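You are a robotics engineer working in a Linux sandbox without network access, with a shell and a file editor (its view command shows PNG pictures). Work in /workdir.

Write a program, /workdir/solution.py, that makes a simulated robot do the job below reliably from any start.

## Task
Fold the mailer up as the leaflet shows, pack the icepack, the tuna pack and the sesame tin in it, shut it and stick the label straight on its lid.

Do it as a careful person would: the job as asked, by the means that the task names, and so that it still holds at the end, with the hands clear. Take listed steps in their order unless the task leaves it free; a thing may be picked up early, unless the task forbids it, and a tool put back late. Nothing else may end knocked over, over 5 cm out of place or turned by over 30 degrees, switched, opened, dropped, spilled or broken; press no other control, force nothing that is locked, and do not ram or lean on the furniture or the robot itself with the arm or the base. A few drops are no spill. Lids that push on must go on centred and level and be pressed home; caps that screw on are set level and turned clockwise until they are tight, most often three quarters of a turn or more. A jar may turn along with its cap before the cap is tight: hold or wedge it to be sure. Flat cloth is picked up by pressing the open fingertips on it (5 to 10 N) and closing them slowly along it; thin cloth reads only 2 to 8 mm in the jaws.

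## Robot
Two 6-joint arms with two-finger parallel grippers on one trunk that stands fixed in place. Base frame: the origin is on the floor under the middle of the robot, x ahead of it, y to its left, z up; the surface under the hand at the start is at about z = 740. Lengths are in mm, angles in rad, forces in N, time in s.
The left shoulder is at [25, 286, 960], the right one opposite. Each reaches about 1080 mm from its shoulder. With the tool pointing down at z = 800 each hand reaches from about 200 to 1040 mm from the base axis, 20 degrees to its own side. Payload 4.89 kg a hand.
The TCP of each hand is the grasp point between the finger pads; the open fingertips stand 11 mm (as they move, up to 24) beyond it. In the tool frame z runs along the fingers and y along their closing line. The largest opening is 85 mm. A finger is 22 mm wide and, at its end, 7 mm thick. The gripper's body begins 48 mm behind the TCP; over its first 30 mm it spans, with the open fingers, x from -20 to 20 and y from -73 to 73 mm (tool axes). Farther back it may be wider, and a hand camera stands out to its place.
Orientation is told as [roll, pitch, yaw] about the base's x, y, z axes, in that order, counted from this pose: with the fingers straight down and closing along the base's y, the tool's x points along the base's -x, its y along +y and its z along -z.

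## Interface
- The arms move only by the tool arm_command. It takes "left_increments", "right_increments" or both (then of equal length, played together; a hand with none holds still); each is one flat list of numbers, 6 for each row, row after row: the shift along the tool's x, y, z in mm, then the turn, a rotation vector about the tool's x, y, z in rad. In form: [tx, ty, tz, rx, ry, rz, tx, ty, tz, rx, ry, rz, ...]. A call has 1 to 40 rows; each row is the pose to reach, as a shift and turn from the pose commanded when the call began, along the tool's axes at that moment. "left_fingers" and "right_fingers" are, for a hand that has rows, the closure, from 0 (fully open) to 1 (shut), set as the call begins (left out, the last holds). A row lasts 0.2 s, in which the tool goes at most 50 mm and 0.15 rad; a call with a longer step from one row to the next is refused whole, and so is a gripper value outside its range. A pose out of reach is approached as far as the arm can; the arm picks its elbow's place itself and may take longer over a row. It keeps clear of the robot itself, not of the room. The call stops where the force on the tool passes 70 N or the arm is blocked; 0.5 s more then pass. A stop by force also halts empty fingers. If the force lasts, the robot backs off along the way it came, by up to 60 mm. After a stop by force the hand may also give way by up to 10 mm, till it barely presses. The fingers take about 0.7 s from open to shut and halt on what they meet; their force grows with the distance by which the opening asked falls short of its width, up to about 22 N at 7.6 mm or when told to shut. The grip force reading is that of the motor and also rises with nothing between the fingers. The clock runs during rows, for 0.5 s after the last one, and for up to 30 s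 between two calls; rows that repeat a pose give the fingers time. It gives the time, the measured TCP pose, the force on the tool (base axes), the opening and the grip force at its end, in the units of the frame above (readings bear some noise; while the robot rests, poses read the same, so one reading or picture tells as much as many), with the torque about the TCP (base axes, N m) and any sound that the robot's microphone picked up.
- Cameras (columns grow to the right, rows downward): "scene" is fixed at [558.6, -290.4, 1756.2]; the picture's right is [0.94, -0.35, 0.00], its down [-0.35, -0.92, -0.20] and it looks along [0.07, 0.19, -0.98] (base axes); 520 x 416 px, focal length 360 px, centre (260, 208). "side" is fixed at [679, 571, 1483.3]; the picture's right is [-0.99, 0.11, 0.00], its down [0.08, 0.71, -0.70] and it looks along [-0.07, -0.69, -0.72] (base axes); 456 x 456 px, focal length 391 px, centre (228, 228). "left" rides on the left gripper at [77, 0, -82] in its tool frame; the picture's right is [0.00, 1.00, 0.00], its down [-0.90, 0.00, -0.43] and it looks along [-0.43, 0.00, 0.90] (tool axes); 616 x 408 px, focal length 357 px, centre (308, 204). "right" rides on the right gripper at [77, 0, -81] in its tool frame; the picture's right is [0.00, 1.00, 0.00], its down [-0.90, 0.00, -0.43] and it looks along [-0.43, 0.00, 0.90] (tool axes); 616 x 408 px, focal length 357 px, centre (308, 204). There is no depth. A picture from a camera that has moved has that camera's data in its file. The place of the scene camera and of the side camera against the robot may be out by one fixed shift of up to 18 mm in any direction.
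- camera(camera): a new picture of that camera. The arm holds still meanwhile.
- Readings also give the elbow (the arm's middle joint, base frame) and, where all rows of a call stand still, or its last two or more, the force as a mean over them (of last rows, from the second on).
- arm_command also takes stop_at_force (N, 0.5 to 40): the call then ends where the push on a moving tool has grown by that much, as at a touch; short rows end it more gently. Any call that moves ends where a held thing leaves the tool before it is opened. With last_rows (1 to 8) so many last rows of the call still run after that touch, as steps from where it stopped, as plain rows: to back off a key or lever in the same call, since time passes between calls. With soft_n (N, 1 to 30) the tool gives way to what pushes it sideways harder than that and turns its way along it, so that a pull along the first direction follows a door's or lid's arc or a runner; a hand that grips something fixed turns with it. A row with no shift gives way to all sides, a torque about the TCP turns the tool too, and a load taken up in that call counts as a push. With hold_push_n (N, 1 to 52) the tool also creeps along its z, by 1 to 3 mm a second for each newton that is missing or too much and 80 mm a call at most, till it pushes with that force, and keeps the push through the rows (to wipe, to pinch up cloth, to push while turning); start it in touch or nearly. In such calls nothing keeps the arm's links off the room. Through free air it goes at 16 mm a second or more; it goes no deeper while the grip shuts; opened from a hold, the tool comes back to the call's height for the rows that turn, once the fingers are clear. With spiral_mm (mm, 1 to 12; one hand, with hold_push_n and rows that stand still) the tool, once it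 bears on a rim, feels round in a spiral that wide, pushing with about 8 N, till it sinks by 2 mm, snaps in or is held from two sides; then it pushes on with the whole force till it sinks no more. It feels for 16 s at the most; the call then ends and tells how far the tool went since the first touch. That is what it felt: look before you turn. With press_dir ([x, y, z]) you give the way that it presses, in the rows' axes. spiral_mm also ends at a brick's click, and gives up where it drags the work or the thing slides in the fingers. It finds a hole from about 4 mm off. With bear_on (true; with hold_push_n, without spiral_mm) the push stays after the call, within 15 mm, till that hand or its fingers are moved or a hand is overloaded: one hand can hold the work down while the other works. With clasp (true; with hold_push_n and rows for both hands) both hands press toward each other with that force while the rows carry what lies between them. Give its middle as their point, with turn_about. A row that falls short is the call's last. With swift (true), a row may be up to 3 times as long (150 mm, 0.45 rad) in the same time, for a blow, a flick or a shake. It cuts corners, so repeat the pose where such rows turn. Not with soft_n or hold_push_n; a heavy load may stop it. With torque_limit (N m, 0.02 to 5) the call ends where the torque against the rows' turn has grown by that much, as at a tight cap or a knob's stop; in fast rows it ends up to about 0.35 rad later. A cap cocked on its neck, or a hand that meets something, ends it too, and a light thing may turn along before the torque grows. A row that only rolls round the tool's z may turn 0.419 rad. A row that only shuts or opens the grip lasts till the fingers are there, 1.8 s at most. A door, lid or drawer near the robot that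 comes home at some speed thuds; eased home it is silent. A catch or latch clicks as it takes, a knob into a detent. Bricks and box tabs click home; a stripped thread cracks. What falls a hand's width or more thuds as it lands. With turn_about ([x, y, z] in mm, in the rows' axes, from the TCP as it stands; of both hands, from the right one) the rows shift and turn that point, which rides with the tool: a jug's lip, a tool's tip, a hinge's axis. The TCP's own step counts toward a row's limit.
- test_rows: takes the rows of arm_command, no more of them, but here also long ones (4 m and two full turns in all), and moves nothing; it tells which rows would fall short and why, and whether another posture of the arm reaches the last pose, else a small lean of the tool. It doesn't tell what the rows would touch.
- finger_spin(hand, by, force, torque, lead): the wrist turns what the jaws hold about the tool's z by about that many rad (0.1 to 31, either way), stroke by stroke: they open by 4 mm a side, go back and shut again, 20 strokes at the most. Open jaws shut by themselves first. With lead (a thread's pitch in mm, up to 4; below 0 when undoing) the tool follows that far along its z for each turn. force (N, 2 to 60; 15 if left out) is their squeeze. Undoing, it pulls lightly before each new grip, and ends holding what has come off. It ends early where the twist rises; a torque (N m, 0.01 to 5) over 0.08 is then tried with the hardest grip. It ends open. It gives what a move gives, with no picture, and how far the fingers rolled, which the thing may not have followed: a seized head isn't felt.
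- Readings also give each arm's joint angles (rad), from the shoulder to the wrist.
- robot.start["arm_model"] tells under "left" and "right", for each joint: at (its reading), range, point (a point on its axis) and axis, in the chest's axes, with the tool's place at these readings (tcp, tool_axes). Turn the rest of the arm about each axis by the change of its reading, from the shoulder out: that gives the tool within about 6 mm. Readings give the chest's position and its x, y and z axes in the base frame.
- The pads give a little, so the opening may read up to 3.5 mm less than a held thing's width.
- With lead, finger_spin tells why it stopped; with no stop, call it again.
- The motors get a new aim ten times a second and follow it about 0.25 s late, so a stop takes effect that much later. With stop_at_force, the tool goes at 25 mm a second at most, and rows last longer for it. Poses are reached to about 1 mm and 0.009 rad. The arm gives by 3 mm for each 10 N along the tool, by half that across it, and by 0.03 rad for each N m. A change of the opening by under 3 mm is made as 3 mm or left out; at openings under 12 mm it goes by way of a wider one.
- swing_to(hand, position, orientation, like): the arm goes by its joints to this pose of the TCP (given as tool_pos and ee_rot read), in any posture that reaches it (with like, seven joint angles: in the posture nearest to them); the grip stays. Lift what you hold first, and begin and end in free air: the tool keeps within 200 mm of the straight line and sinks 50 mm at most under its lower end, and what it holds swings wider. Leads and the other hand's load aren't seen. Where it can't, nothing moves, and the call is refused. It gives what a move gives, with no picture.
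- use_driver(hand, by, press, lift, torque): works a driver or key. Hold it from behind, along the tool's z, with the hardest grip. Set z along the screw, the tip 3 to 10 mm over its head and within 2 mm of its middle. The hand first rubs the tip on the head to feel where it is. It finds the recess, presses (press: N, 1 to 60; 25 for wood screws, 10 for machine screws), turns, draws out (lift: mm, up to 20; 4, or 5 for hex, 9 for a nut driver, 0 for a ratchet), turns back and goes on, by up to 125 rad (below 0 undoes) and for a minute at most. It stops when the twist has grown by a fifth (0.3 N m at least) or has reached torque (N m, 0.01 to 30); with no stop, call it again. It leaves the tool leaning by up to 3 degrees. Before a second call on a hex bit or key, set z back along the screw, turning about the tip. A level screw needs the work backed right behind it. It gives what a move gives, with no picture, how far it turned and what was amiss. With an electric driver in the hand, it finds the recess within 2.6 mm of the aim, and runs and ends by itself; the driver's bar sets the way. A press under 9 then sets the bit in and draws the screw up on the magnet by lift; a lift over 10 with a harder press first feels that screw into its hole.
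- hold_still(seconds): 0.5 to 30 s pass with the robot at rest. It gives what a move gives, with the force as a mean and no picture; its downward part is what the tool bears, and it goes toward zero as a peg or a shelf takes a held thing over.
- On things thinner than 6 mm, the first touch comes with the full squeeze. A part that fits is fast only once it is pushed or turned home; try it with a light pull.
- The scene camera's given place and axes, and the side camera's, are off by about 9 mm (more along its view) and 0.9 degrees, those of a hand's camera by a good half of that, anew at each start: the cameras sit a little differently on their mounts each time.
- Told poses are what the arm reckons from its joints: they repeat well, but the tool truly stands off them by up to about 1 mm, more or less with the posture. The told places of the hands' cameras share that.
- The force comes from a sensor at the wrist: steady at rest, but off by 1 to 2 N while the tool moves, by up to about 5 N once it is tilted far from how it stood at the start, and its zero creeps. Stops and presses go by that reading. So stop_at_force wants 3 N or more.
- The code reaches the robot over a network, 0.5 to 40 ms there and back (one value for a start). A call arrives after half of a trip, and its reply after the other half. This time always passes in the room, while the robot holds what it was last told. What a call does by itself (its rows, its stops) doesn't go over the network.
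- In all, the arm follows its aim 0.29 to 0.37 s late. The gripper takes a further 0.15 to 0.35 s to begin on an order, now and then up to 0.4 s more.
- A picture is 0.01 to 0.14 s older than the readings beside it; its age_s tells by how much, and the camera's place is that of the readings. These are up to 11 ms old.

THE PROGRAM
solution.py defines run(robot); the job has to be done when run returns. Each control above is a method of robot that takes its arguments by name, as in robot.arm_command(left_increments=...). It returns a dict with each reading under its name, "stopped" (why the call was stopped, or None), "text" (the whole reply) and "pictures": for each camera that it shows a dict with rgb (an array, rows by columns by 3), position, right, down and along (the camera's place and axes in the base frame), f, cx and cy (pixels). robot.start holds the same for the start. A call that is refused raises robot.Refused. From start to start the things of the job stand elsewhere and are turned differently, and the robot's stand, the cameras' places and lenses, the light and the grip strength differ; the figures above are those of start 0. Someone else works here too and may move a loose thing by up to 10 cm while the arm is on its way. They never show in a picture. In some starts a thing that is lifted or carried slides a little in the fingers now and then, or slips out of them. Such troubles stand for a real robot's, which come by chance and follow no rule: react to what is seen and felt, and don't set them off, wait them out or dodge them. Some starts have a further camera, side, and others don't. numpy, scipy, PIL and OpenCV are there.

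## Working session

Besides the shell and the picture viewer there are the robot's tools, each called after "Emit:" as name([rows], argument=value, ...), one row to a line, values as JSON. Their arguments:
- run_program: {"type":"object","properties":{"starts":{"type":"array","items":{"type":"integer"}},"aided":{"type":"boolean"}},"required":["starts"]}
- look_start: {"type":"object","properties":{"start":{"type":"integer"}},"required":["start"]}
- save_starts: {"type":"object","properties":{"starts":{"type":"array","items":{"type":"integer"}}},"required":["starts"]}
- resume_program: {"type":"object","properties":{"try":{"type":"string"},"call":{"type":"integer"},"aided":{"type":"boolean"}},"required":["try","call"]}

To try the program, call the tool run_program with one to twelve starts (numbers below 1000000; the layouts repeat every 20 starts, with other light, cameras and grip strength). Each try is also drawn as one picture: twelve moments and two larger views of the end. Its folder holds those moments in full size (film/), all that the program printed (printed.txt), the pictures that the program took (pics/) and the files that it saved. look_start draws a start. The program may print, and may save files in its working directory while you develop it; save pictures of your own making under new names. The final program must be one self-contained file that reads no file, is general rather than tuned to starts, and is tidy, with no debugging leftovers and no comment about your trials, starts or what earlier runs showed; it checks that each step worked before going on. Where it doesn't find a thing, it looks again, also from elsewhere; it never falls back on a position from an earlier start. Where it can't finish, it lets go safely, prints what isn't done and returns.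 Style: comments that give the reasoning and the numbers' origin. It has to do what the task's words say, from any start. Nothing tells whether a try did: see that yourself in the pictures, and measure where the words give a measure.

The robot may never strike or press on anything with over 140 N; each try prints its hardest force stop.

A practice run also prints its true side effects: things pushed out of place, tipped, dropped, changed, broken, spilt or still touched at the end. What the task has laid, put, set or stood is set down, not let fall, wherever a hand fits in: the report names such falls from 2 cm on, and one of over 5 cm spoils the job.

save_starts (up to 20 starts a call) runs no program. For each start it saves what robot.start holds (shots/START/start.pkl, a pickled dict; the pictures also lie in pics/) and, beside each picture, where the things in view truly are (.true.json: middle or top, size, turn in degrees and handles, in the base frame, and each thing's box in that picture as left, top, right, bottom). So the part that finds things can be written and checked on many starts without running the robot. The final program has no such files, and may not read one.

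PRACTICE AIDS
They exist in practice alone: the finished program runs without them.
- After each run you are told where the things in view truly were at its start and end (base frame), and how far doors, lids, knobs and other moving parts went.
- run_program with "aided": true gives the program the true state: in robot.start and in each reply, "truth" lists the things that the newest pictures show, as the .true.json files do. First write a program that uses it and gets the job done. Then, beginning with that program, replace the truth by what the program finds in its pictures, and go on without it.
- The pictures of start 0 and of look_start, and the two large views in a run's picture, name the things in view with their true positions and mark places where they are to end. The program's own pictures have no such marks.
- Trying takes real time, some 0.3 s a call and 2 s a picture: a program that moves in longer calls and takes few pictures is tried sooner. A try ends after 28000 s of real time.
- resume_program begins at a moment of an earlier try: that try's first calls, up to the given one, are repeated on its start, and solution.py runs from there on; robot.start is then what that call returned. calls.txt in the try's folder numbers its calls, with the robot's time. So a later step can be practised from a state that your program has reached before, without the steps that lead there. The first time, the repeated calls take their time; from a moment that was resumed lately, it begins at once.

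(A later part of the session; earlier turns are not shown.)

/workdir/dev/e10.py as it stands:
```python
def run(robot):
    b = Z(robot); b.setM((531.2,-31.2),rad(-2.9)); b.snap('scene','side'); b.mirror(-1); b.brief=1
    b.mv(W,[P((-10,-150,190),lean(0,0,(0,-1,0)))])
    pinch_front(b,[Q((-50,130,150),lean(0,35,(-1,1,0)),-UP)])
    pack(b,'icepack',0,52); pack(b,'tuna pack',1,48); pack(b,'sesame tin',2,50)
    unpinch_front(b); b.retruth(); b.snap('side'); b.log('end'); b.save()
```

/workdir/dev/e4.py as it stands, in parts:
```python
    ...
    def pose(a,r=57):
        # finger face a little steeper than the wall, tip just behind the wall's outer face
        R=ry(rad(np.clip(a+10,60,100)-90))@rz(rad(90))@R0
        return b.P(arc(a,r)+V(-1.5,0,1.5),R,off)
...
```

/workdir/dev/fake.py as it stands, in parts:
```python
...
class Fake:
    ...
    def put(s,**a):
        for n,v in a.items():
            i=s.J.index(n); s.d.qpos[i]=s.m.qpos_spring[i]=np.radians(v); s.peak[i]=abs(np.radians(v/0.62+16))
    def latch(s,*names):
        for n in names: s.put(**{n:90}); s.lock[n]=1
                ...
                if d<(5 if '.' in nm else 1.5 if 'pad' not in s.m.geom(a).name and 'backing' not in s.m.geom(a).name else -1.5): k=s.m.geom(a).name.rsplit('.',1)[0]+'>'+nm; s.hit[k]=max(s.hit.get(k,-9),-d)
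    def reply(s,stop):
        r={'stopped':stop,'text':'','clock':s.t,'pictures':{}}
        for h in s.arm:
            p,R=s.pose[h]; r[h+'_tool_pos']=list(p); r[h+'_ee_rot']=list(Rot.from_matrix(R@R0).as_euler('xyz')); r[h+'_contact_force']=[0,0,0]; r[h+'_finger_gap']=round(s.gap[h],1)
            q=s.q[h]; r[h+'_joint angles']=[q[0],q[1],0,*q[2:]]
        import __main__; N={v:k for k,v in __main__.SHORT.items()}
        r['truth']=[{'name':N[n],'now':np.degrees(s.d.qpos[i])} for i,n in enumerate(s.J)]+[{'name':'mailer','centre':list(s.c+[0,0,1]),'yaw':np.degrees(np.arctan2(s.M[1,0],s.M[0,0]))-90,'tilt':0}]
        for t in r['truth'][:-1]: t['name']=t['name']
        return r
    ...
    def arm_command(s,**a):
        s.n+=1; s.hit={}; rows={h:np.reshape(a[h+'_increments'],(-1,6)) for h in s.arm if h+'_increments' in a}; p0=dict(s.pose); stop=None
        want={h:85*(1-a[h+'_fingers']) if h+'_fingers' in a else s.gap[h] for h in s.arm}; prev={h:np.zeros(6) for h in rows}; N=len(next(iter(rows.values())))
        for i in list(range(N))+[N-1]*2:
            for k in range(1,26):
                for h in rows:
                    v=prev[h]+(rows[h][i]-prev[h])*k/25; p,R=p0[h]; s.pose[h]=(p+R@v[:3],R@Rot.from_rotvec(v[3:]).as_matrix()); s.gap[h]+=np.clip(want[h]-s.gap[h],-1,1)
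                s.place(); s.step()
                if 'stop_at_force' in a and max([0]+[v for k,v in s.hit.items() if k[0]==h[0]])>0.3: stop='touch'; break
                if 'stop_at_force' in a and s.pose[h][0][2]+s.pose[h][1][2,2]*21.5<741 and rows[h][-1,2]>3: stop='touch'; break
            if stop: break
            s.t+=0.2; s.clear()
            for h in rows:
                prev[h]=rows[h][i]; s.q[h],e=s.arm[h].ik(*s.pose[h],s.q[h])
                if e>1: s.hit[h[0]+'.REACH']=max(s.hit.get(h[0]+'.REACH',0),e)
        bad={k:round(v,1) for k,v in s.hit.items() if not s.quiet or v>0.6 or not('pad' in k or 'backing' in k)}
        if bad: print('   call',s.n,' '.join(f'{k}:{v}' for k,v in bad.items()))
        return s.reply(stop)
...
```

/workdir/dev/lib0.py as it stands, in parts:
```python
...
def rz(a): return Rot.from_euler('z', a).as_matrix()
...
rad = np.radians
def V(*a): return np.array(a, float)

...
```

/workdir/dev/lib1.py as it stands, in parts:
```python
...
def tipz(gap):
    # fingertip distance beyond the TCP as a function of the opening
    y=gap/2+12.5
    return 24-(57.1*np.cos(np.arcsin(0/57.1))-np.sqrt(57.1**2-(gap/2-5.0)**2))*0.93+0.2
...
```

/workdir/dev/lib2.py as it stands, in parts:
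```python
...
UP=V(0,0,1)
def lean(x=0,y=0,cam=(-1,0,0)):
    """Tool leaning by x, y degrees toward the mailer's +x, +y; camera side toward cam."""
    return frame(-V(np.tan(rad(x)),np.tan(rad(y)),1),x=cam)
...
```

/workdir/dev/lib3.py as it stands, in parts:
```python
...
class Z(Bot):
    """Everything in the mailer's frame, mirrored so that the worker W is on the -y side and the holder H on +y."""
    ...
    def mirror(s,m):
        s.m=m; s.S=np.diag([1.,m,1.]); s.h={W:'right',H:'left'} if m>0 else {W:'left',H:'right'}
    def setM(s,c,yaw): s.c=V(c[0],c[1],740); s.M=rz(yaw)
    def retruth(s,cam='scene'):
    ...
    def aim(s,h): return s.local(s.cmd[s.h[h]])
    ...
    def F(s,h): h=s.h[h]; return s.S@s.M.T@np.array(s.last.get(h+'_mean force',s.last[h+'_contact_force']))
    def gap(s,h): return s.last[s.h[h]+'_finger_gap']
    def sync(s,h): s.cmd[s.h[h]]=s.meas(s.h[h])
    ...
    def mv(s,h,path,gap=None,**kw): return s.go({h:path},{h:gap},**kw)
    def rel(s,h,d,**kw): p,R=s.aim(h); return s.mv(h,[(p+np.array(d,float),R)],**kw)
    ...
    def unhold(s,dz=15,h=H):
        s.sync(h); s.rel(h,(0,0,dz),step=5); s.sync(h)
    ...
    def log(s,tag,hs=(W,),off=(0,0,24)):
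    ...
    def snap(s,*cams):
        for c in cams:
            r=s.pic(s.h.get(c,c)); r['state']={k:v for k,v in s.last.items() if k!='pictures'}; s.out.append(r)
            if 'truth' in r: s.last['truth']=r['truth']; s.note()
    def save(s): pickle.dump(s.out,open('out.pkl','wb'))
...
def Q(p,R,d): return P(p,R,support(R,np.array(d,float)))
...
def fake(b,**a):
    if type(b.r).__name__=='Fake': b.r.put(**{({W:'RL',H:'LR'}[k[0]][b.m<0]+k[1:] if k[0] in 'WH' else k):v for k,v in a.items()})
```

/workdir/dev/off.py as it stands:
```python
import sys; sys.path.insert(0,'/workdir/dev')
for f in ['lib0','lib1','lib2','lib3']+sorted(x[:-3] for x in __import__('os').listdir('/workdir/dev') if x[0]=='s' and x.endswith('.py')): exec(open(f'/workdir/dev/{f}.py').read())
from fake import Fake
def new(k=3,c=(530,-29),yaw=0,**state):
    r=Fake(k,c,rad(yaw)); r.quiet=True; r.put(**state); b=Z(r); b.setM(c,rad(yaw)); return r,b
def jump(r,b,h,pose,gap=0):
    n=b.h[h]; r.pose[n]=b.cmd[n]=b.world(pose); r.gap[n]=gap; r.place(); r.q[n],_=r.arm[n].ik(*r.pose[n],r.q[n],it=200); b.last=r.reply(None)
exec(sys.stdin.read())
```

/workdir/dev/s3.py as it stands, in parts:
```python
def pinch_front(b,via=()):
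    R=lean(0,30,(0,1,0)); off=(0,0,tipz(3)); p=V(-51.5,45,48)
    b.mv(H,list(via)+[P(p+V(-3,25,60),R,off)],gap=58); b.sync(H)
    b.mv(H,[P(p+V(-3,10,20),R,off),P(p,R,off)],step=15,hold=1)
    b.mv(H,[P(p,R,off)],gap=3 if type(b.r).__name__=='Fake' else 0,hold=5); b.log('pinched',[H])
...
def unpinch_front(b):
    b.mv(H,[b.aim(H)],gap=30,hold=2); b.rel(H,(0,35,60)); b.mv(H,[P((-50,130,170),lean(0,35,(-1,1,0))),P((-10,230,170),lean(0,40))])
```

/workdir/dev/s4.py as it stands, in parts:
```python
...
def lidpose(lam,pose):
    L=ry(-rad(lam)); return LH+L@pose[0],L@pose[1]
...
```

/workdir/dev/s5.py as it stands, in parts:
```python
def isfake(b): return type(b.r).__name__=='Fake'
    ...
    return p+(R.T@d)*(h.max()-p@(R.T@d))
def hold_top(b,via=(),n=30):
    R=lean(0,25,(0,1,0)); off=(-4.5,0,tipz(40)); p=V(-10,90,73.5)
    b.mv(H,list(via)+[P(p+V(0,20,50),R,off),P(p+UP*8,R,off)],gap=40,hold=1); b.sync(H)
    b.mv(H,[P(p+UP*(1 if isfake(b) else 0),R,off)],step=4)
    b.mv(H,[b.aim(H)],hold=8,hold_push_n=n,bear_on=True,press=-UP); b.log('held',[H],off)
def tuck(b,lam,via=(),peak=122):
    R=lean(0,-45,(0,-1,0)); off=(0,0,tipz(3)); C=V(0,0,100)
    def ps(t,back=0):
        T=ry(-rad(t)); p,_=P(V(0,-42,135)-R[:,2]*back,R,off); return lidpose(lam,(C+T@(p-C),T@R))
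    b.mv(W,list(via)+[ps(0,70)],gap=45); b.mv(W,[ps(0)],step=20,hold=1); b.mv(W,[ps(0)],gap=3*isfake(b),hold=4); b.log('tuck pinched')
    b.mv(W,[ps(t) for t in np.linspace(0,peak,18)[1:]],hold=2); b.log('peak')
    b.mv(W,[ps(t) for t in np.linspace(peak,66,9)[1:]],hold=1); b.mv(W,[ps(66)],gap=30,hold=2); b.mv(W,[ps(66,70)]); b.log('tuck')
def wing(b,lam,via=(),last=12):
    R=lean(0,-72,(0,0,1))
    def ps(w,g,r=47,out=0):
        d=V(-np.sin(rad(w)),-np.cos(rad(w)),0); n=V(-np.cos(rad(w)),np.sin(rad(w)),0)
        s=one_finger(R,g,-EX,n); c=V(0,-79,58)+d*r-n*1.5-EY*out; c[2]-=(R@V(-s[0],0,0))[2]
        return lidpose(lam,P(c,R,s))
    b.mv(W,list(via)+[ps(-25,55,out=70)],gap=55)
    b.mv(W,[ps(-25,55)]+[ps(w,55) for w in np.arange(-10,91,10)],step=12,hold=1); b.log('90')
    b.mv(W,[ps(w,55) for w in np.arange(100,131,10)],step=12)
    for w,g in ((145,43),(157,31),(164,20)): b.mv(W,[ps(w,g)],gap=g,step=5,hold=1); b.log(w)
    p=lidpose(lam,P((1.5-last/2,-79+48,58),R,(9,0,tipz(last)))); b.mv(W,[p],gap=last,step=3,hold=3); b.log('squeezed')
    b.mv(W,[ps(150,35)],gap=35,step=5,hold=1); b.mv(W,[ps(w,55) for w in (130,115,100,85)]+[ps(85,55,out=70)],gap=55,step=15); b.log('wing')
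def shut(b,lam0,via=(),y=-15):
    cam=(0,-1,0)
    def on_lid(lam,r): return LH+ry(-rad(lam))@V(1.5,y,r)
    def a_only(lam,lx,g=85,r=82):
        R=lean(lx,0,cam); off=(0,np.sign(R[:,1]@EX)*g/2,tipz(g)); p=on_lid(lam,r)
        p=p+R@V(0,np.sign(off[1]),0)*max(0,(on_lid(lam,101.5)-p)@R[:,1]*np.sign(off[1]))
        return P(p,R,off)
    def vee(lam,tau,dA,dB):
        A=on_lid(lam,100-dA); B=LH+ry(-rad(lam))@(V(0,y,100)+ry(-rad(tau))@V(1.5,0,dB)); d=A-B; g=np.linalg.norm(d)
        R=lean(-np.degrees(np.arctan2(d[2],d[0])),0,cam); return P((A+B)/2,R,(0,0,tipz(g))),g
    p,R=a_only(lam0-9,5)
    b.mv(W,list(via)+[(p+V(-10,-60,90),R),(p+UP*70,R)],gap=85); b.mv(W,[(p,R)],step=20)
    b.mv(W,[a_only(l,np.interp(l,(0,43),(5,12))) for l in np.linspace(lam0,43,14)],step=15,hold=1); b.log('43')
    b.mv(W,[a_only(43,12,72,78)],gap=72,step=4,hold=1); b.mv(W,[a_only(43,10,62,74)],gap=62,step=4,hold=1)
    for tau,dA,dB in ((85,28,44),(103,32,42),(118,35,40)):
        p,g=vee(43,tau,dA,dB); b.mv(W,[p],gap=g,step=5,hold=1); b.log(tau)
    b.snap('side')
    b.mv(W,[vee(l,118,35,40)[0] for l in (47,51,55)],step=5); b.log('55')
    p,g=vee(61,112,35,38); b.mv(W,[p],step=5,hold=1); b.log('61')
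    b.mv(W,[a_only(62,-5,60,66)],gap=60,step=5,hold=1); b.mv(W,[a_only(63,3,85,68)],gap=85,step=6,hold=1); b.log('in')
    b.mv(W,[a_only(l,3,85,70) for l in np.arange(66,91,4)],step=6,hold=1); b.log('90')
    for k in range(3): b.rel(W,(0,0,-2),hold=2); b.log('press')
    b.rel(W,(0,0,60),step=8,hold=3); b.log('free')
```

```bash
cd /workdir; python3 - <<'E'
s=open('dev/fake.py').read()
s=s.replace("""                if e>1: s.hit[h[0]+'.REACH']=max(s.hit.get(h[0]+'.REACH',0),e)
""","""                if e>1: s.hit[h[0]+'.REACH']=max(s.hit.get(h[0]+'.REACH',0),e)
            s.links()
""")
s=s.replace("    def reply(s,stop):","""    def links(s):
        B={}
        for h in s.arm:
            p,R,P,A=s.arm[h].fk(s.q[h]); B[h]=[(P[3],85),(P[4],62),(P[5],55),((P[5]+p)/2+0,45),(P[3]*.7+P[2]*.3,50),(P[3]*.35+P[2]*.65,50),(P[2],75),(p+R@np.array([82,0,-101]),25)]
            for i,(c,r) in enumerate(B[h][:5]):
                d=r-(c[2]-740)
                if d>0: s.hit[f'{h[0]}.link{i}>table']=max(s.hit.get(f'{h[0]}.link{i}>table',0),d)
            if abs(np.sin(s.q[h][4]))<0.12: s.hit[h[0]+'.SINGULAR']=1
        d=max(r+r2-np.linalg.norm(c-c2)-(25 if i==0 else 0)-(25 if j==0 else 0) for i,(c,r) in enumerate(B['left']) for j,(c2,r2) in enumerate(B['right']))
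        if d>-10: s.hit['arm>arm']=max(s.hit.get('arm>arm',-99),d)
        s.trace.append({h:(s.pose[h],s.gap[h]) for h in s.arm})
    trace=[]
    def reply(s,stop):""")
open('dev/fake.py','w').write(s)
s=open('dev/s5.py').read()
s=s.replace("off=(-4.5,0,tipz(40)); p=V(-10,90,73.5)","off=(-4.5,0,tipz(64)); p=V(-5,90,73.5)").replace("gap=40,hold=1); b.sync(H)","gap=64,hold=1); b.sync(H)").replace("def hold_top(b,via=(),n=30)","def hold_top(b,via=(),n=38)")
s=s.replace("return lidpose(lam,(C+T@(p-C),T@R))","return lidpose(lam-np.interp(t,(66,peak),(0,22)),(C+T@(p-C),T@R))")
a=s.index("def wing("); c=s.index("    R=lean(0,-72")
s=s[:a]+'''def wing(b,lam,via=(),last=12):
    R1=lean(0,-62,(0,0,1)); C=V(0,-79,0); off=(0,0,tipz(3))
    def turned(w,back=0):
        T=rz(-rad(w)); p,_=P(V(0,-79-32,52)-R1[:,2]*back,R1,off); return lidpose(lam,(C+T@(p-C),T@R1))
    b.mv(W,list(via)+[turned(0,60)],gap=45); b.mv(W,[turned(0)],step=20,hold=1); b.mv(W,[turned(0)],gap=3*isfake(b),hold=4); b.log('wing pinched')
    b.mv(W,[turned(t) for t in np.linspace(0,120,17)[1:]],hold=2); b.log('peak')
    b.mv(W,[turned(t) for t in np.linspace(120,64,9)[1:]],hold=1); b.mv(W,[turned(64)],gap=30,hold=2); b.mv(W,[turned(64,65)]); b.log('half')
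'''+s[c:]
s=s.replace("""    b.mv(W,list(via)+[ps(-25,55,out=70)],gap=55)
    b.mv(W,[ps(-25,55)]+[ps(w,55) for w in np.arange(-10,91,10)],step=12,hold=1); b.log('90')""","""    b.mv(W,[turned(30,75),ps(50,55,out=50)],gap=55)
    b.mv(W,[ps(w,55) for w in np.arange(50,91,10)],step=12,hold=1); b.log('90')""")
s=s.replace("def shut(b,lam0,via=(),y=-15)","def shut(b,lam0,via=(),y=0)")
s=s.replace("""    for k in range(3): b.rel(W,(0,0,-2),hold=2); b.log('press')""","""    for k in range(3):
        b.rel(W,(0,0,-2),hold=2); b.log('press')
        if b.F(W)[2]>12 or isfake(b): break""")
open('dev/s5.py','w').write(s)
E
awk '$2>398 && $2<410' runs/032_start3/calls.txt
cat > dev/e11.py <<'E'
def run(robot):
    b = robot if isinstance(robot,Z) else Z(robot); b.setM((530.8,-31),rad(-2.9)); b.brief=1; lam=-34.5; b.mirror(-1)
    tuck(b,lam,[P((40,-170,240),lean(20,-25,(-1,-1,0)))]); wing(b,lam,[P((40,-200,220),lean(15,-40))])
    b.mv(W,[P((20,-230,170),lean(0,-45))]); unpinch_front(b); b.mirror(1)
    pinch_front(b,[Q((-50,130,150),lean(0,35,(-1,1,0)),-UP)]); wing(b,lam,[P((40,-230,190),lean(15,-45))]); b.snap('side')
    b.mv(H,[b.aim(H)],gap=30,hold=2); b.rel(H,(0,35,60))
    hold_top(b); shut(b,lam,[P((30,-230,220),lean(5,-35))]); b.snap('side',W); b.unhold(60); b.retruth(); b.log('end'); b.save()
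E
dev/mk e11
python3 dev/off.py <<'E' 2>&1 | sed 's/F\[0. 0. 0.\] //; s/|M\[[^]]*\] -9. t0//'
r,b=new(c=(530.8,-31),yaw=-2.9,BW=90,FW=90); r.latch('BW','FW','Lfe','Lbe','Rfe','Rbe','Lout','Rout','Ltop','Rtop','Lin','Rin'); r.put(LID=-34.5); b.mirror(-1)
jump(r,b,W,P((-10,-150,190),lean(0,0,(0,-1,0)))); jump(r,b,H,P((-51.5,45,48),lean(0,30,(0,1,0))),3)
exec(open('dev/e11.py').read().replace('b.save()','')); run(b)
E
```

```text
194 398.8 s arm_command
195 401.4 s arm_command
196 401.5 s camera
197 403.1 s arm_command
198 404.8 s arm_command
199 405.8 s arm_command
200 409.1 s arm_command
201 409.1 s camera
202 409.2 s camera
[tuck pinched] t=6 |W [128. -42.1 182.3] g3.0  LID=-35
   call 4 l.pad>TUCK:4.3 r.pad>FW:3.0 l.link>TUCK:4.7 l.follower>TUCK:3.7
[peak] t=10 |W [103. -42.1 140.7] g3.0  LID=-57 TUCK=122
   call 5 l.pad>TUCK:1.1
[tuck] t=14 |W [64. -91.6 225.5] g30.0  LID=-35 TUCK=66
[wing pinched] t=24 |W [81. -111.1 113.9] g3.0  LID=-35 TUCK=66
   call 11 l.REACH:313.0
[peak] t=31 |W [58.1 -63. 129.6] g3.0  LID=-35 TUCK=66 Lwing=120
   call 12 l.pad>Lwing:1.0 l.REACH:269.9
   call 13 l.REACH:17.6
   call 14 l.REACH:11.8
[half] t=35 |W [32. -118.2 184.6] g30.0  LID=-35 TUCK=66 Lwing=64
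[90] t=40 |W [70.2 -79.4 126.9] g55.0  LID=-35 TUCK=66 Lwing=91
   call 17 l.pad>Lwing:1.1
[145] t=42 |W [78.3 -41.9 122.1] g43.0  LID=-44 TUCK=66 Lwing=136
   call 19 l.link>LID:0.2
[157] t=43 |W [80.4 -37.9 121. ] g31.0  LID=-41 TUCK=66 Lwing=150
   call 20 l.link>LID:0.4
[164] t=43 |W [80.4 -36.1 121.3] g20.0  LID=-37 TUCK=66 Lwing=161
[squeezed] t=45 |W [75.8 -34. 114.3] g12.0  LID=-35 TUCK=66 Lwing=170
   call 22 l.pad>Lwing:0.9 l.link>LID:0.3
   call 23 l.pad>Lwing:1.4
[wing] t=48 |W [71.6 -153.6 126.1] g55.0  LID=-35 TUCK=66 Lwing=95
[pinched] t=63 |H [-51.5 45.1 48.1] g3.0  LID=-35 TUCK=66 Lwing=95
[wing pinched] t=70 |W [81. -111.1 113.9] g3.0  LID=-35 TUCK=66 Lwing=95
   call 34 r.REACH:320.5
[peak] t=77 |W [58.1 -63. 129.6] g3.0  LID=-35 TUCK=66 Lwing=95 Rwing=120
   call 35 r.pad>Rwing:1.0 r.REACH:276.7
   call 36 r.REACH:14.2
   call 37 r.REACH:7.6
[half] t=81 |W [32. -118.2 184.6] g30.0  LID=-35 TUCK=66 Lwing=95 Rwing=64
[90] t=86 |W [70.2 -79.4 126.9] g55.0  LID=-35 TUCK=66 Lwing=95 Rwing=91
   call 40 r.pad>Rwing:1.1
[145] t=88 |W [78.3 -41.9 122.1] g43.0  LID=-44 TUCK=66 Lwing=95 Rwing=136
   call 42 r.link>LID:0.2
[157] t=89 |W [80.4 -37.9 121. ] g31.0  LID=-41 TUCK=66 Lwing=95 Rwing=150
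   call 43 r.link>LID:0.4
[164] t=90 |W [80.4 -36.1 121.3] g20.0  LID=-37 TUCK=66 Lwing=95 Rwing=161
[squeezed] t=91 |W [75.8 -34. 114.3] g12.0  LID=-35 TUCK=66 Lwing=95 Rwing=170
   call 45 r.pad>Rwing:0.9 r.link>LID:0.4
   call 46 r.pad>Rwing:1.4
[wing] t=95 |W [71.6 -153.6 126.1] g55.0  LID=-35 TUCK=66 Lwing=95 Rwing=95
[held] t=101 |H [-5. 90. 74.5] g64.0  LID=-35 TUCK=66 Lwing=95 Rwing=95
[43] t=112 |W [-47.6 -0. 128.3] g85.0  LID=43 TUCK=66 Lwing=95 Rwing=95
[85] t=116 |W [-23.9 0. 117.2] g56.2  LID=43 TUCK=86 Lwing=95 Rwing=95
[103] t=117 |W [-16.9 0. 113. ] g49.0  LID=43 TUCK=104 Lwing=95 Rwing=95
[118] t=118 |W [-10.9 0. 111.4] g41.4  LID=43 TUCK=119 Lwing=95 Rwing=95
   call 60 r.pad>TUCK:1.0
[55] t=119 |W [-17.9 0. 97.6] g41.4  LID=55 TUCK=119 Lwing=95 Rwing=95
   call 61 r.pad>TUCK:1.0
[61] t=120 |W [-22.3 0. 91.1] g41.4  LID=62 TUCK=114 Lwing=96 Rwing=96
   call 62 r.pad>TUCK:0.9
[in] t=123 |W [-51.5 0. 92.6] g85.0  LID=63 TUCK=107 Lwing=96 Rwing=96
[90] t=125 |W [-61.6 -0. 61.9] g85.0  LID=91 TUCK=89 Lwing=96 Rwing=96
[press] t=126 |W [-61.6 -0. 59.9] g85.0  LID=92 TUCK=87 Lwing=96 Rwing=96
[free] t=128 |W [-61.6 -0. 119.9] g85.0  LID=72 TUCK=103 Lwing=96 Rwing=96
[end] t=131 |W [-61.6 -0. 119.9] g85.0  LID=67 TUCK=106 Lwing=96 Rwing=96
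```

```bash
cd /workdir; sed -i 's/R1=lean(0,-62,(0,0,1))/R1=lean(0,-62,(0,0,-1))/; s/R=lean(0,-72,(0,0,1))/R=lean(0,-70,(0,0,-1))/; s/P((1.5-last\/2,-79+48,58),R,(9,0,tipz(last)))/P((1.5-last\/2,-79+48,62),R,(-9,0,tipz(last)))/' dev/s5.py; sed -i 's/P((40,-200,220),lean(15,-40))/P((40,-200,220),lean(15,-40,(-1,-1,0)))/; s/P((40,-230,190),lean(15,-45))/P((40,-230,190),lean(15,-45,(-1,-.5,0)))/' dev/e11.py; dev/mk e11
cat > dev/t5.py <<'E'
r,b=new(c=(530.8,-31),yaw=-2.9,BW=90,FW=90); r.latch('BW','FW','Lfe','Lbe','Rfe','Rbe','Lout','Rout','Ltop','Rtop','Lin','Rin'); r.put(LID=-34.5); b.mirror(-1)
jump(r,b,W,P((-10,-150,190),lean(0,0,(0,-1,0)))); jump(r,b,H,P((-51.5,45,48),lean(0,30,(0,1,0))),3)
exec(open('dev/e11.py').read().replace('b.save()','')); run(b)
E
python3 dev/off.py < dev/t5.py 2>&1 | sed 's/F\[0. 0. 0.\] //; s/|M\[[^]]*\] -9. t0//' | grep -E "call|squeezed|wing\]"
```

```text
   call 4 l.pad>TUCK:4.3 r.pad>FW:3.0 l.link>TUCK:4.7 l.follower>TUCK:3.7
   call 5 l.pad>TUCK:1.1
   call 12 l.pad>Lwing:1.0
   call 17 l.pad>Lwing:1.1
   call 19 l.link>LID:0.3
   call 20 l.link>LID:0.4
   call 21 l.pad>Lwing:1.2
[squeezed] t=42 |W [78.2 -34.3 117.7] g12.0  LID=-35 TUCK=66 Lwing=170
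   call 22 l.pad>Lwing:1.1 l.link>LID:0.5
   call 23 l.pad>Lwing:1.4
[wing] t=45 |W [71.5 -154. 126. ] g55.0  LID=-35 TUCK=66 Lwing=95
   call 35 r.pad>Rwing:1.0
   call 40 r.pad>Rwing:1.1
   call 42 r.link>LID:0.3
   call 43 r.link>LID:0.4
   call 44 r.pad>Rwing:1.2
[squeezed] t=85 |W [78.2 -34.3 117.7] g12.0  LID=-35 TUCK=66 Lwing=95 Rwing=170
   call 45 r.pad>Rwing:1.1 r.link>LID:0.5
   call 46 r.pad>Rwing:1.4
[wing] t=88 |W [71.5 -154. 126. ] g55.0  LID=-35 TUCK=66 Lwing=95 Rwing=95
   call 60 r.pad>TUCK:1.0
   call 61 r.pad>TUCK:1.0
   call 62 r.pad>TUCK:0.6
   call 63 r.pad>LID:0.6
```

```bash
cd /workdir && ls dev && wc -l dev/*.py solution.py && cat dev/e11.py
```

```text
e1.py
e10.py
e11.py
e2.py
e3.py
e4.py
e5.py
e6.py
e7.py
e8.py
e9.py
fake.py
g.py
kin.py
lib0.py
lib1.py
lib2.py
lib3.py
mk
mont.py
off.py
ortho.py
s1.py
s2.py
s3.py
s4.py
s5.py
t5.py
   21 dev/e1.py
    6 dev/e10.py
    7 dev/e11.py
   16 dev/e2.py
   25 dev/e3.py
   24 dev/e4.py
   27 dev/e5.py
    4 dev/e6.py
    8 dev/e7.py
   10 dev/e8.py
   10 dev/e9.py
  146 dev/fake.py
   20 dev/g.py
   25 dev/kin.py
   58 dev/lib0.py
   60 dev/lib1.py
   45 dev/lib2.py
  107 dev/lib3.py
   12 dev/mont.py
    8 dev/off.py
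   17 dev/ortho.py
   20 dev/s1.py
   37 dev/s2.py
   43 dev/s3.py
   27 dev/s4.py
   62 dev/s5.py
    3 dev/t5.py
  466 solution.py
 1314 total
def run(robot):
    b = robot if isinstance(robot,Z) else Z(robot); b.setM((530.8,-31),rad(-2.9)); b.brief=1; lam=-34.5; b.mirror(-1)
    tuck(b,lam,[P((40,-170,240),lean(20,-25,(-1,-1,0)))]); wing(b,lam,[P((40,-200,220),lean(15,-40,(-1,-1,0)))])
    b.mv(W,[P((20,-230,170),lean(0,-45))]); unpinch_front(b); b.mirror(1)
    pinch_front(b,[Q((-50,130,150),lean(0,35,(-1,1,0)),-UP)]); wing(b,lam,[P((40,-230,190),lean(15,-45,(-1,-.5,0)))]); b.snap('side')
    b.mv(H,[b.aim(H)],gap=30,hold=2); b.rel(H,(0,35,60))
    hold_top(b); shut(b,lam,[P((30,-230,220),lean(5,-35))]); b.snap('side',W); b.unhold(60); b.retruth(); b.log('end'); b.save()
```

```bash
cd /workdir && cat dev/lib0.py dev/lib1.py dev/lib2.py dev/lib3.py
```

```text
import numpy as np, cv2, pickle, time
from scipy.spatial.transform import Rotation as Rot, Slerp
R0 = np.diag([-1.0, 1.0, -1.0])
def rpy2R(e): return Rot.from_euler('xyz', e).as_matrix() @ R0
def R2rpy(R): return Rot.from_matrix(R @ R0).as_euler('xyz')
def rz(a): return Rot.from_euler('z', a).as_matrix()
def ry(a): return Rot.from_euler('y', a).as_matrix()
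def rx(a): return Rot.from_euler('x', a).as_matrix()
rad = np.radians
def V(*a): return np.array(a, float)

class Bot:
    def __init__(s, robot):
        s.r = robot; s.last = robot.start
        s.cmd = {h: s.meas(h) for h in ('left', 'right')}
    def meas(s, h):
        return np.array(s.last[h + '_tool_pos'], float), rpy2R(s.last[h + '_ee_rot'])
    def move(s, goals, step=40, astep=0.13, fingers=None, hold=0, **kw):
        # goals: {hand: [(p,R),...]}
        n = None; paths = {}
        K = len(next(iter(goals.values())))
        cur = {h: s.cmd[h] for h in goals}
        for h in goals: paths[h] = []
        for k in range(K):
            n = 1
            for h in goals:
                p, R = goals[h][k]; p0, Ra = cur[h]
                n = max(n, int(np.ceil(np.linalg.norm(p - p0) / step)), int(np.ceil(Rot.from_matrix(Ra.T @ R).magnitude() / astep)))
            for h in goals:
                p, R = goals[h][k]; p0, Ra = cur[h]
                rv = Rot.from_matrix(Ra.T @ R).as_rotvec()
                for i in range(1, n + 1):
                    paths[h].append((p0 + (p - p0) * i / n, Ra @ Rot.from_rotvec(rv * i / n).as_matrix()))
                cur[h] = (np.array(p, float), R)
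        for h in goals: paths[h] += [paths[h][-1]] * hold
        N = len(next(iter(paths.values())))
        for a in range(0, N, 40):
            args = dict(kw)
            for h in goals:
                p0, Ra = s.cmd[h]; rows = []
                for p, R in paths[h][a:a + 40]:
                    rows += list(Ra.T @ (p - p0)) + list(Rot.from_matrix(Ra.T @ R).as_rotvec())
                args[h + '_increments'] = [float(v) for v in rows]
                if fingers and h in fingers: args[h + '_fingers'] = float(fingers[h])
            s.last = s.r.arm_command(**args)
            for ln in s.last['text'].split('\n'):
                if any(w in ln.lower() for w in ('sound','click','heard','thud')): print('   ~~',ln[:120])
            if s.last['stopped']:
                for h in goals: s.cmd[h] = s.meas(h)
                if 'held thing left' in s.last['stopped'] and not kw.get('stop_at_force'):
                    k = a + int(s.last['stopped'].split('row ')[1].split()[0]); print('(let go, going on)')
                    if k < N: return s.move({h: paths[h][k:] for h in goals}, step=step, astep=astep, **kw)
                break
            for h in goals: s.cmd[h] = paths[h][a:a + 40][-1]
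        return s.last
    def pic(s, cam):
        r = s.r.camera(camera=cam)
        return r
SHORT={'mailer front wall':'FW','mailer back wall':'BW','mailer lid':'LID','mailer tuck flap':'TUCK'}
for s_,c_ in (('left','L'),('right','R')):
    for n_,k_ in (('front ear','fe'),('back ear','be'),('outer wall','out'),('wall top','top'),('inner wall','in'),('lid wing','wing')):
        SHORT[f'mailer {s_} {n_}']=c_+k_
def unit(v):
    v=np.array(v,float); return v/np.linalg.norm(v)
def frame(z,y=None,x=None):
    z=unit(z)
    if y is not None:
        y=np.array(y,float); y=unit(y-z*(y@z)); x=np.cross(y,z)
    else:
        x=np.array(x,float); x=unit(x-z*(x@z)); y=np.cross(z,x)
    return np.stack([x,y,z],1)
class X(Bot):
    def __init__(s,robot):
        super().__init__(robot); s.out=[]; s.T={}
        s.setM()
    def truth(s,r=None):
        r=r or s.last
        return {t['name']:t for t in r.get('truth',[])}
    def setM(s,c=None,yaw=None):
        if c is None:
            t=s.truth()['mailer']; c=t['centre']; yaw=rad(t['yaw']+90)
        s.c=V(c[0],c[1],740); s.M=rz(yaw)
    def P(s,tip,R,off=(0,0,24)):
        Rw=s.M@R
        return (s.c+s.M@np.array(tip,float)-Rw@np.array(off,float),Rw)
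    def tip(s,h,off=(0,0,24),cmd=False):
        p,R=s.cmd[h] if cmd else s.meas(h)
        return s.M.T@(p+R@np.array(off,float)-s.c)
    def log(s,tag,hs=('left','right')):
        r=s.last; T=s.truth()
        o=f"[{tag}] t={r['clock']}"
        if r['stopped']: o+=f" STOP({r['stopped'][:70]})"
        for h in hs:
            F=s.M.T@np.array(r.get(h+'_mean force',r[h+'_contact_force']))
            o+=f" | {h[0]} tip{np.round(s.tip(h),1)} e{np.round(s.tip(h)-s.tip(h,cmd=True),1)} F{np.round(F,1)} g{r[h+'_finger_gap']}"
        if 'mailer' in T: o+=f" | M{T['mailer']['centre']} {T['mailer']['yaw']} t{T['mailer']['tilt']}"
        o+=' '+' '.join(f"{k}={T[n]['now']:.0f}" for n,k in SHORT.items() if n in T and abs(T[n]['now'])>0.5)
        for k in r:
            if 'sound' in k or 'hear' in k: o+=f" {k}:{r[k]}"
        print(o)
    def snap(s,*cams):
        for c in cams:
            r=s.pic(c); r['state']={k:v for k,v in s.last.items() if k!='pictures'}; s.out.append(r)
            if 'truth' in r: s.last['truth']=r['truth']
    def save(s): pickle.dump(s.out,open('out.pkl','wb'))
np.set_printoptions(suppress=True,linewidth=200)
def _dir(s,h,d): return [float(v) for v in s.cmd[h][1].T@s.M@unit(d)]
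X.dir=_dir
def _bear(s,h,n,d=(0,0,-1),rows=8):
    s.move({h:[s.cmd[h]]},hold=rows,hold_push_n=n,bear_on=True,press_dir=s.dir(h,d)); 
X.bear=_bear
def tipz(gap):
    # fingertip distance beyond the TCP as a function of the opening
    y=gap/2+12.5
    return 24-(57.1*np.cos(np.arcsin(0/57.1))-np.sqrt(57.1**2-(gap/2-5.0)**2))*0.93+0.2
def ang(b,k):
    n=[n for n,v in SHORT.items() if v==k][0]; T=b.truth()
    return T[n]['now'] if n in T else np.nan
SIDE={'left':1,'right':-1}; OTHER={'left':'right','right':'left'}
UP=V(0,0,1)
def lean(x=0,y=0,cam=(-1,0,0)):
    """Tool leaning by x, y degrees toward the mailer's +x, +y; camera side toward cam."""
    return frame(-V(np.tan(rad(x)),np.tan(rad(y)),1),x=cam)
CLOSED=np.array([(sx*x,sy*y,z) for sx in(1,-1) for sy in (1,-1) for x,y,z in ((9,6.5,24),(11,6.5,22),(7.5,13,17.5))])
def support(R,d):
    """Point of the shut fingertips (tool axes) that is foremost along d; centred where several tie."""
    h=CLOSED@(R.T@d); w=np.exp((h-h.max())/0.7); p=w@CLOSED/w.sum()
    return p+(R.T@d)*(h.max()-p@(R.T@d))
class Y(X):
    def Q(s,p,R,d): return s.P(p,R,support(R,np.array(d,float)))
    def mv(s,h,poses,f=None,**kw):
        return s.move({h:poses},fingers=None if f is None else {h:f},**kw)
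    def sync(s,h): s.cmd[h]=s.meas(h)
    def F(s,h): return s.M.T@np.array(s.last.get(h+'_mean force',s.last[h+'_contact_force']))
    def rel(s,h,d,**kw):
        p,R=s.cmd[h]; return s.mv(h,[(p+s.M@np.array(d,float),R)],**kw)
    def hold(s,h,x,y,R,n=35,via=None):
        s.mv(h,(via or [])+[s.Q((x,y,18),R,-UP),s.Q((x,y,10),R,-UP),s.Q((x,y,4),R,-UP)],f=1,step=30)
        s.bear(h,n,rows=8); s.sync(h)
    def unhold(s,h,dz=15):
        s.sync(h); s.rel(h,(0,0,dz+12),step=10); s.sync(h)
    def retruth(s,cam='scene'):
        s.snap(cam); T=s.truth()
        t=T['mailer']; ys=[]
        s.setM(t['centre'],rad(t['yaw']+90))
    def edge_lift(s,h,hinge,e,r,n_in,R,top,push,gap=45):
        """hinge: point of the crease abreast of the contact; e: flat direction; n_in: into the edge."""
        sg=np.sign(R[:,1]@-n_in); off=(0,sg*gap/2,tipz(gap))
        edge=hinge+e*r; edge[2]=0
        s.mv(h,[s.P(edge-n_in*8+UP*50,R,off),s.P(edge-n_in*8+UP*7,R,off)],f=1-gap/85.,step=30,hold=1)
        s.mv(h,[s.P(edge-n_in*8-UP*4,R,off)],step=1.5,stop_at_force=3)
        t=s.tip(h,off); z0=t[2]
        s.mv(h,[s.P(t+n_in*16+UP*0.2,R,off)],step=1.5,stop_at_force=3)
        print('edge lift: table',z0.round(1),'edge',((s.tip(h,off)-edge)@n_in).round(1),bool(s.last['stopped']))
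        ax=np.cross(e,UP)
        def turn(a): return Rot.from_rotvec(ax*rad(a)).as_matrix()
        s.mv(h,[s.cmd[h]],hold=5,hold_push_n=push,press_dir=s.dir(h,n_in))
        A=np.linspace(0,top,4); A=list(A)+[top*0.6]
        for a0,a1 in zip(A,A[1:]):
            s.sync(h); t=s.tip(h,off)
            s.mv(h,[s.P(t+(turn(a)-turn(a0))@e*r,R,off) for a in np.linspace(a0,a1,5)[1:]],step=10,hold_push_n=push,press_dir=s.dir(h,turn((a0+a1)/2)@n_in))
            s.log('lift',[h])
        s.sync(h); s.rel(h,turn(A[-1])@-n_in*14,step=7); s.sync(h)
W,H='W','H'
class Z(Bot):
    """Everything in the mailer's frame, mirrored so that the worker W is on the -y side and the holder H on +y."""
    def __init__(s,robot):
        super().__init__(robot); s.out=[]; s.TT={}; s.note(); s.mirror(1)
    def note(s,r=None):
        for t in (r or s.last).get('truth',[]): s.TT[t['name']]=t
    def mirror(s,m):
        s.m=m; s.S=np.diag([1.,m,1.]); s.h={W:'right',H:'left'} if m>0 else {W:'left',H:'right'}
    def setM(s,c,yaw): s.c=V(c[0],c[1],740); s.M=rz(yaw)
    def retruth(s,cam='scene'):
        if type(s.r).__name__=='Fake': return
        if cam: s.snap(cam)
        T={t['name']:t for t in s.last['truth']}; t=T['mailer']; yaw=rad(t['yaw']+90)
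        pv=[(T[n]['pivot'],p) for n,p in (('mailer left inner wall',165),('mailer right inner wall',-165),('mailer left outer wall',88.5),('mailer right outer wall',-88.5)) if n in T and 'pivot' in T[n] and (abs(p)<100 or abs(T.get(n.replace('inner','outer'),{'now':9})['now'])<2)]
        s.setM(t['centre'],yaw)
        if len(pv)>=2 and max(p for _,p in pv)-min(p for _,p in pv)>170:
            A=np.array([q[:2] for q,_ in pv]); y=np.array([p for _,p in pv]); k=np.polyfit(y,A,1)
            s.setM((k[1]+V(*t['centre'][:2]))/2,np.arctan2(-k[0][0],k[0][1]))
        print('pose',s.c[:2].round(1),np.degrees(np.arctan2(s.M[1,0],s.M[0,0])).round(1))
    def world(s,pose): return s.c+s.M@s.S@pose[0], s.M@s.S@pose[1]@s.S
    def local(s,pose): return s.S@s.M.T@(pose[0]-s.c), s.S@s.M.T@pose[1]@s.S
    def at(s,h): return s.local(s.meas(s.h[h]))
    def aim(s,h): return s.local(s.cmd[s.h[h]])
    def tip(s,h,off=(0,0,24)): p,R=s.at(h); return p+R@np.array(off,float)
    def F(s,h): h=s.h[h]; return s.S@s.M.T@np.array(s.last.get(h+'_mean force',s.last[h+'_contact_force']))
    def gap(s,h): return s.last[s.h[h]+'_finger_gap']
    def sync(s,h): s.cmd[s.h[h]]=s.meas(s.h[h])
    def go(s,paths,gaps=None,press=None,**kw):
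        if press is not None: kw['press_dir']=[float(v) for v in s.cmd[s.h[next(iter(paths))]][1].T@s.M@s.S@unit(press)]
        n=max(len(p) for p in paths.values())
        s.move({s.h[h]:[s.world(q) for q in p+[p[-1]]*(n-len(p))] for h,p in paths.items()},fingers={s.h[h]:min(1,max(0,1-g/85.)) for h,g in (gaps or {}).items() if g is not None},**kw)
        s.note()
        if 'hold_push_n' in kw:
            for h in paths: s.sync(h)
        elif s.last['stopped'] and 'stop_at_force' not in kw: print('!! stopped',s.last['stopped'])
        else:
            for h in paths:
                e=np.linalg.norm(s.at(h)[0]-s.aim(h)[0])
                if e>4+0.45*np.linalg.norm(s.F(h)): print('!! short by',e.round(),[l for l in s.last['text'].split('\n') if 'reach' in l or 'short' in l]); s.sync(h)
        return bool(s.last['stopped'])
    def mv(s,h,path,gap=None,**kw): return s.go({h:path},{h:gap},**kw)
    def rel(s,h,d,**kw): p,R=s.aim(h); return s.mv(h,[(p+np.array(d,float),R)],**kw)
    def hold(s,x,y,R,n=40,via=(),h=H,z=3):
        s.mv(h,list(via)+[Q((x,y,z+15),R,-UP),Q((x,y,z+7),R,-UP),Q((x,y,z+1),R,-UP)],gap=0,step=30)
        s.mv(h,[s.aim(h)],hold=8,hold_push_n=n,bear_on=True,press=-UP)
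    def unhold(s,dz=15,h=H):
        s.sync(h); s.rel(h,(0,0,dz),step=5); s.sync(h)
    def ang(s,k):
        if k[0] in 'WH': k={W:'RL',H:'LR'}[k[0]][s.m<0]+k[1:]
        n=[n for n,v in SHORT.items() if v==k][0]
        return s.TT[n]['now'] if n in s.TT else np.nan
    def log(s,tag,hs=(W,),off=(0,0,24)):
        r=s.last; T={t['name']:t for t in r.get('truth',[])}
        o=f"[{tag}] t={r['clock']:.0f}"
        if r['stopped']: o+=f" STOP({r['stopped'][:30]})"
        for h in hs: o+=f" |{h} {np.round(s.tip(h,off),1)} F{np.round(s.F(h),1)} g{s.gap(h)}"
        if 'mailer' in T:
            t=T['mailer']; o+=f" |M{np.round((s.S@s.M.T@(V(*t['centre'])-s.c)),0)} {t['yaw']:.0f} t{t['tilt']}"
        o+=' '+' '.join(f"{k}={T[n]['now']:.0f}" for n,k in SHORT.items() if n in T and abs(T[n]['now'])>1.5 and (k in('LID','TUCK','Lwing','Rwing') or not getattr(s,'brief',0)))
        for k in r:
            if 'sound' in k or 'hear' in k: o+=f" {k}:{r[k]}"
        print(o.replace('  ',' ').replace('  ',' ').replace('[ ','['))
    def snap(s,*cams):
        for c in cams:
            r=s.pic(s.h.get(c,c)); r['state']={k:v for k,v in s.last.items() if k!='pictures'}; s.out.append(r)
            if 'truth' in r: s.last['truth']=r['truth']; s.note()
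    def save(s): pickle.dump(s.out,open('out.pkl','wb'))
    def meet_edge(s,edge,n_in,R,push,gap,via=()):
        off=(0,np.sign(R[:,1]@-n_in)*gap/2,tipz(gap)); edge=V(edge[0],edge[1],0)
        s.mv(W,list(via)+[P(edge-n_in*7+UP*40,R,off),P(edge-n_in*7+UP*6,R,off)],gap=gap,step=30,hold=1)
        s.mv(W,[P(edge-n_in*7-UP*1,R,off)],step=1.5,stop_at_force=3)
        t=s.tip(W,off); z0=t[2]
        if z0<0.4:
            s.rel(W,UP*(0.8-z0),hold=1); print('raised to',s.tip(W,off)[2].round(1))
        s.rel(W,n_in*7.5,step=2)
        if type(s.r).__name__=='Fake': return off
        for k in range(4):
            s.mv(W,[s.aim(W)],hold=5,hold_push_n=push,press=n_in)
            if -s.F(W)@n_in>push*0.75: break
        print('edge: table',z0.round(1),'edge',((s.tip(W,off)-edge)@n_in).round(1),s.F(W).round(1))
        return off
    def edge_lift(s,hinge,e,r,n_in,R,top,push,gap=45,via=()):
        off=s.meet_edge(hinge+e*r,n_in,R,push,gap,via)
        ax=np.cross(e,UP)
        def turn(a): return Rot.from_rotvec(ax*rad(a)).as_matrix()
        A=np.linspace(0,top,4)
        for a0,a1 in zip(A,A[1:]):
            t=s.tip(W,off)
            s.mv(W,[P(t+(turn(a)-turn(a0))@e*r,R,off) for a in np.linspace(a0,a1,5)[1:]],step=10,hold_push_n=push,press=turn((a0+a1)/2)@n_in)
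        s.log('lift',off=off)
        s.rel(W,along(e,top)*16,step=8,hold=1); s.sync(W)
        return off
    def side_lift(s,hinge,e,r,n_in,R,top,push,gap=47,via=()):
        off=s.meet_edge(hinge+e*r,n_in,R,push,gap,via)
        p,R=s.aim(W); T=[Rot.from_rotvec(np.cross(e,UP)*rad(a)).as_matrix() for a in np.linspace(0,top,13)[1:]]
        s.mv(W,[(hinge+t@(p-hinge),t@R) for t in T],hold_push_n=push,press=n_in); s.log('lift',off=off)
        s.rel(W,-n_in*12,step=6,hold=1); s.sync(W)
def P(tip,R,off=(0,0,24)): return (np.array(tip,float)-R@np.array(off,float),R)
def Q(p,R,d): return P(p,R,support(R,np.array(d,float)))
def along(e,a): return e*np.cos(rad(a))+UP*np.sin(rad(a))
def inward(e,a): return -e*np.sin(rad(a))+UP*np.cos(rad(a))
def arc(hinge,e,a,r,out=0): return hinge+along(e,a)*r-inward(e,a)*out
EX=V(1,0,0); EY=V(0,1,0)

def fake(b,**a):
    if type(b.r).__name__=='Fake': b.r.put(**{({W:'RL',H:'LR'}[k[0]][b.m<0]+k[1:] if k[0] in 'WH' else k):v for k,v in a.items()})
```

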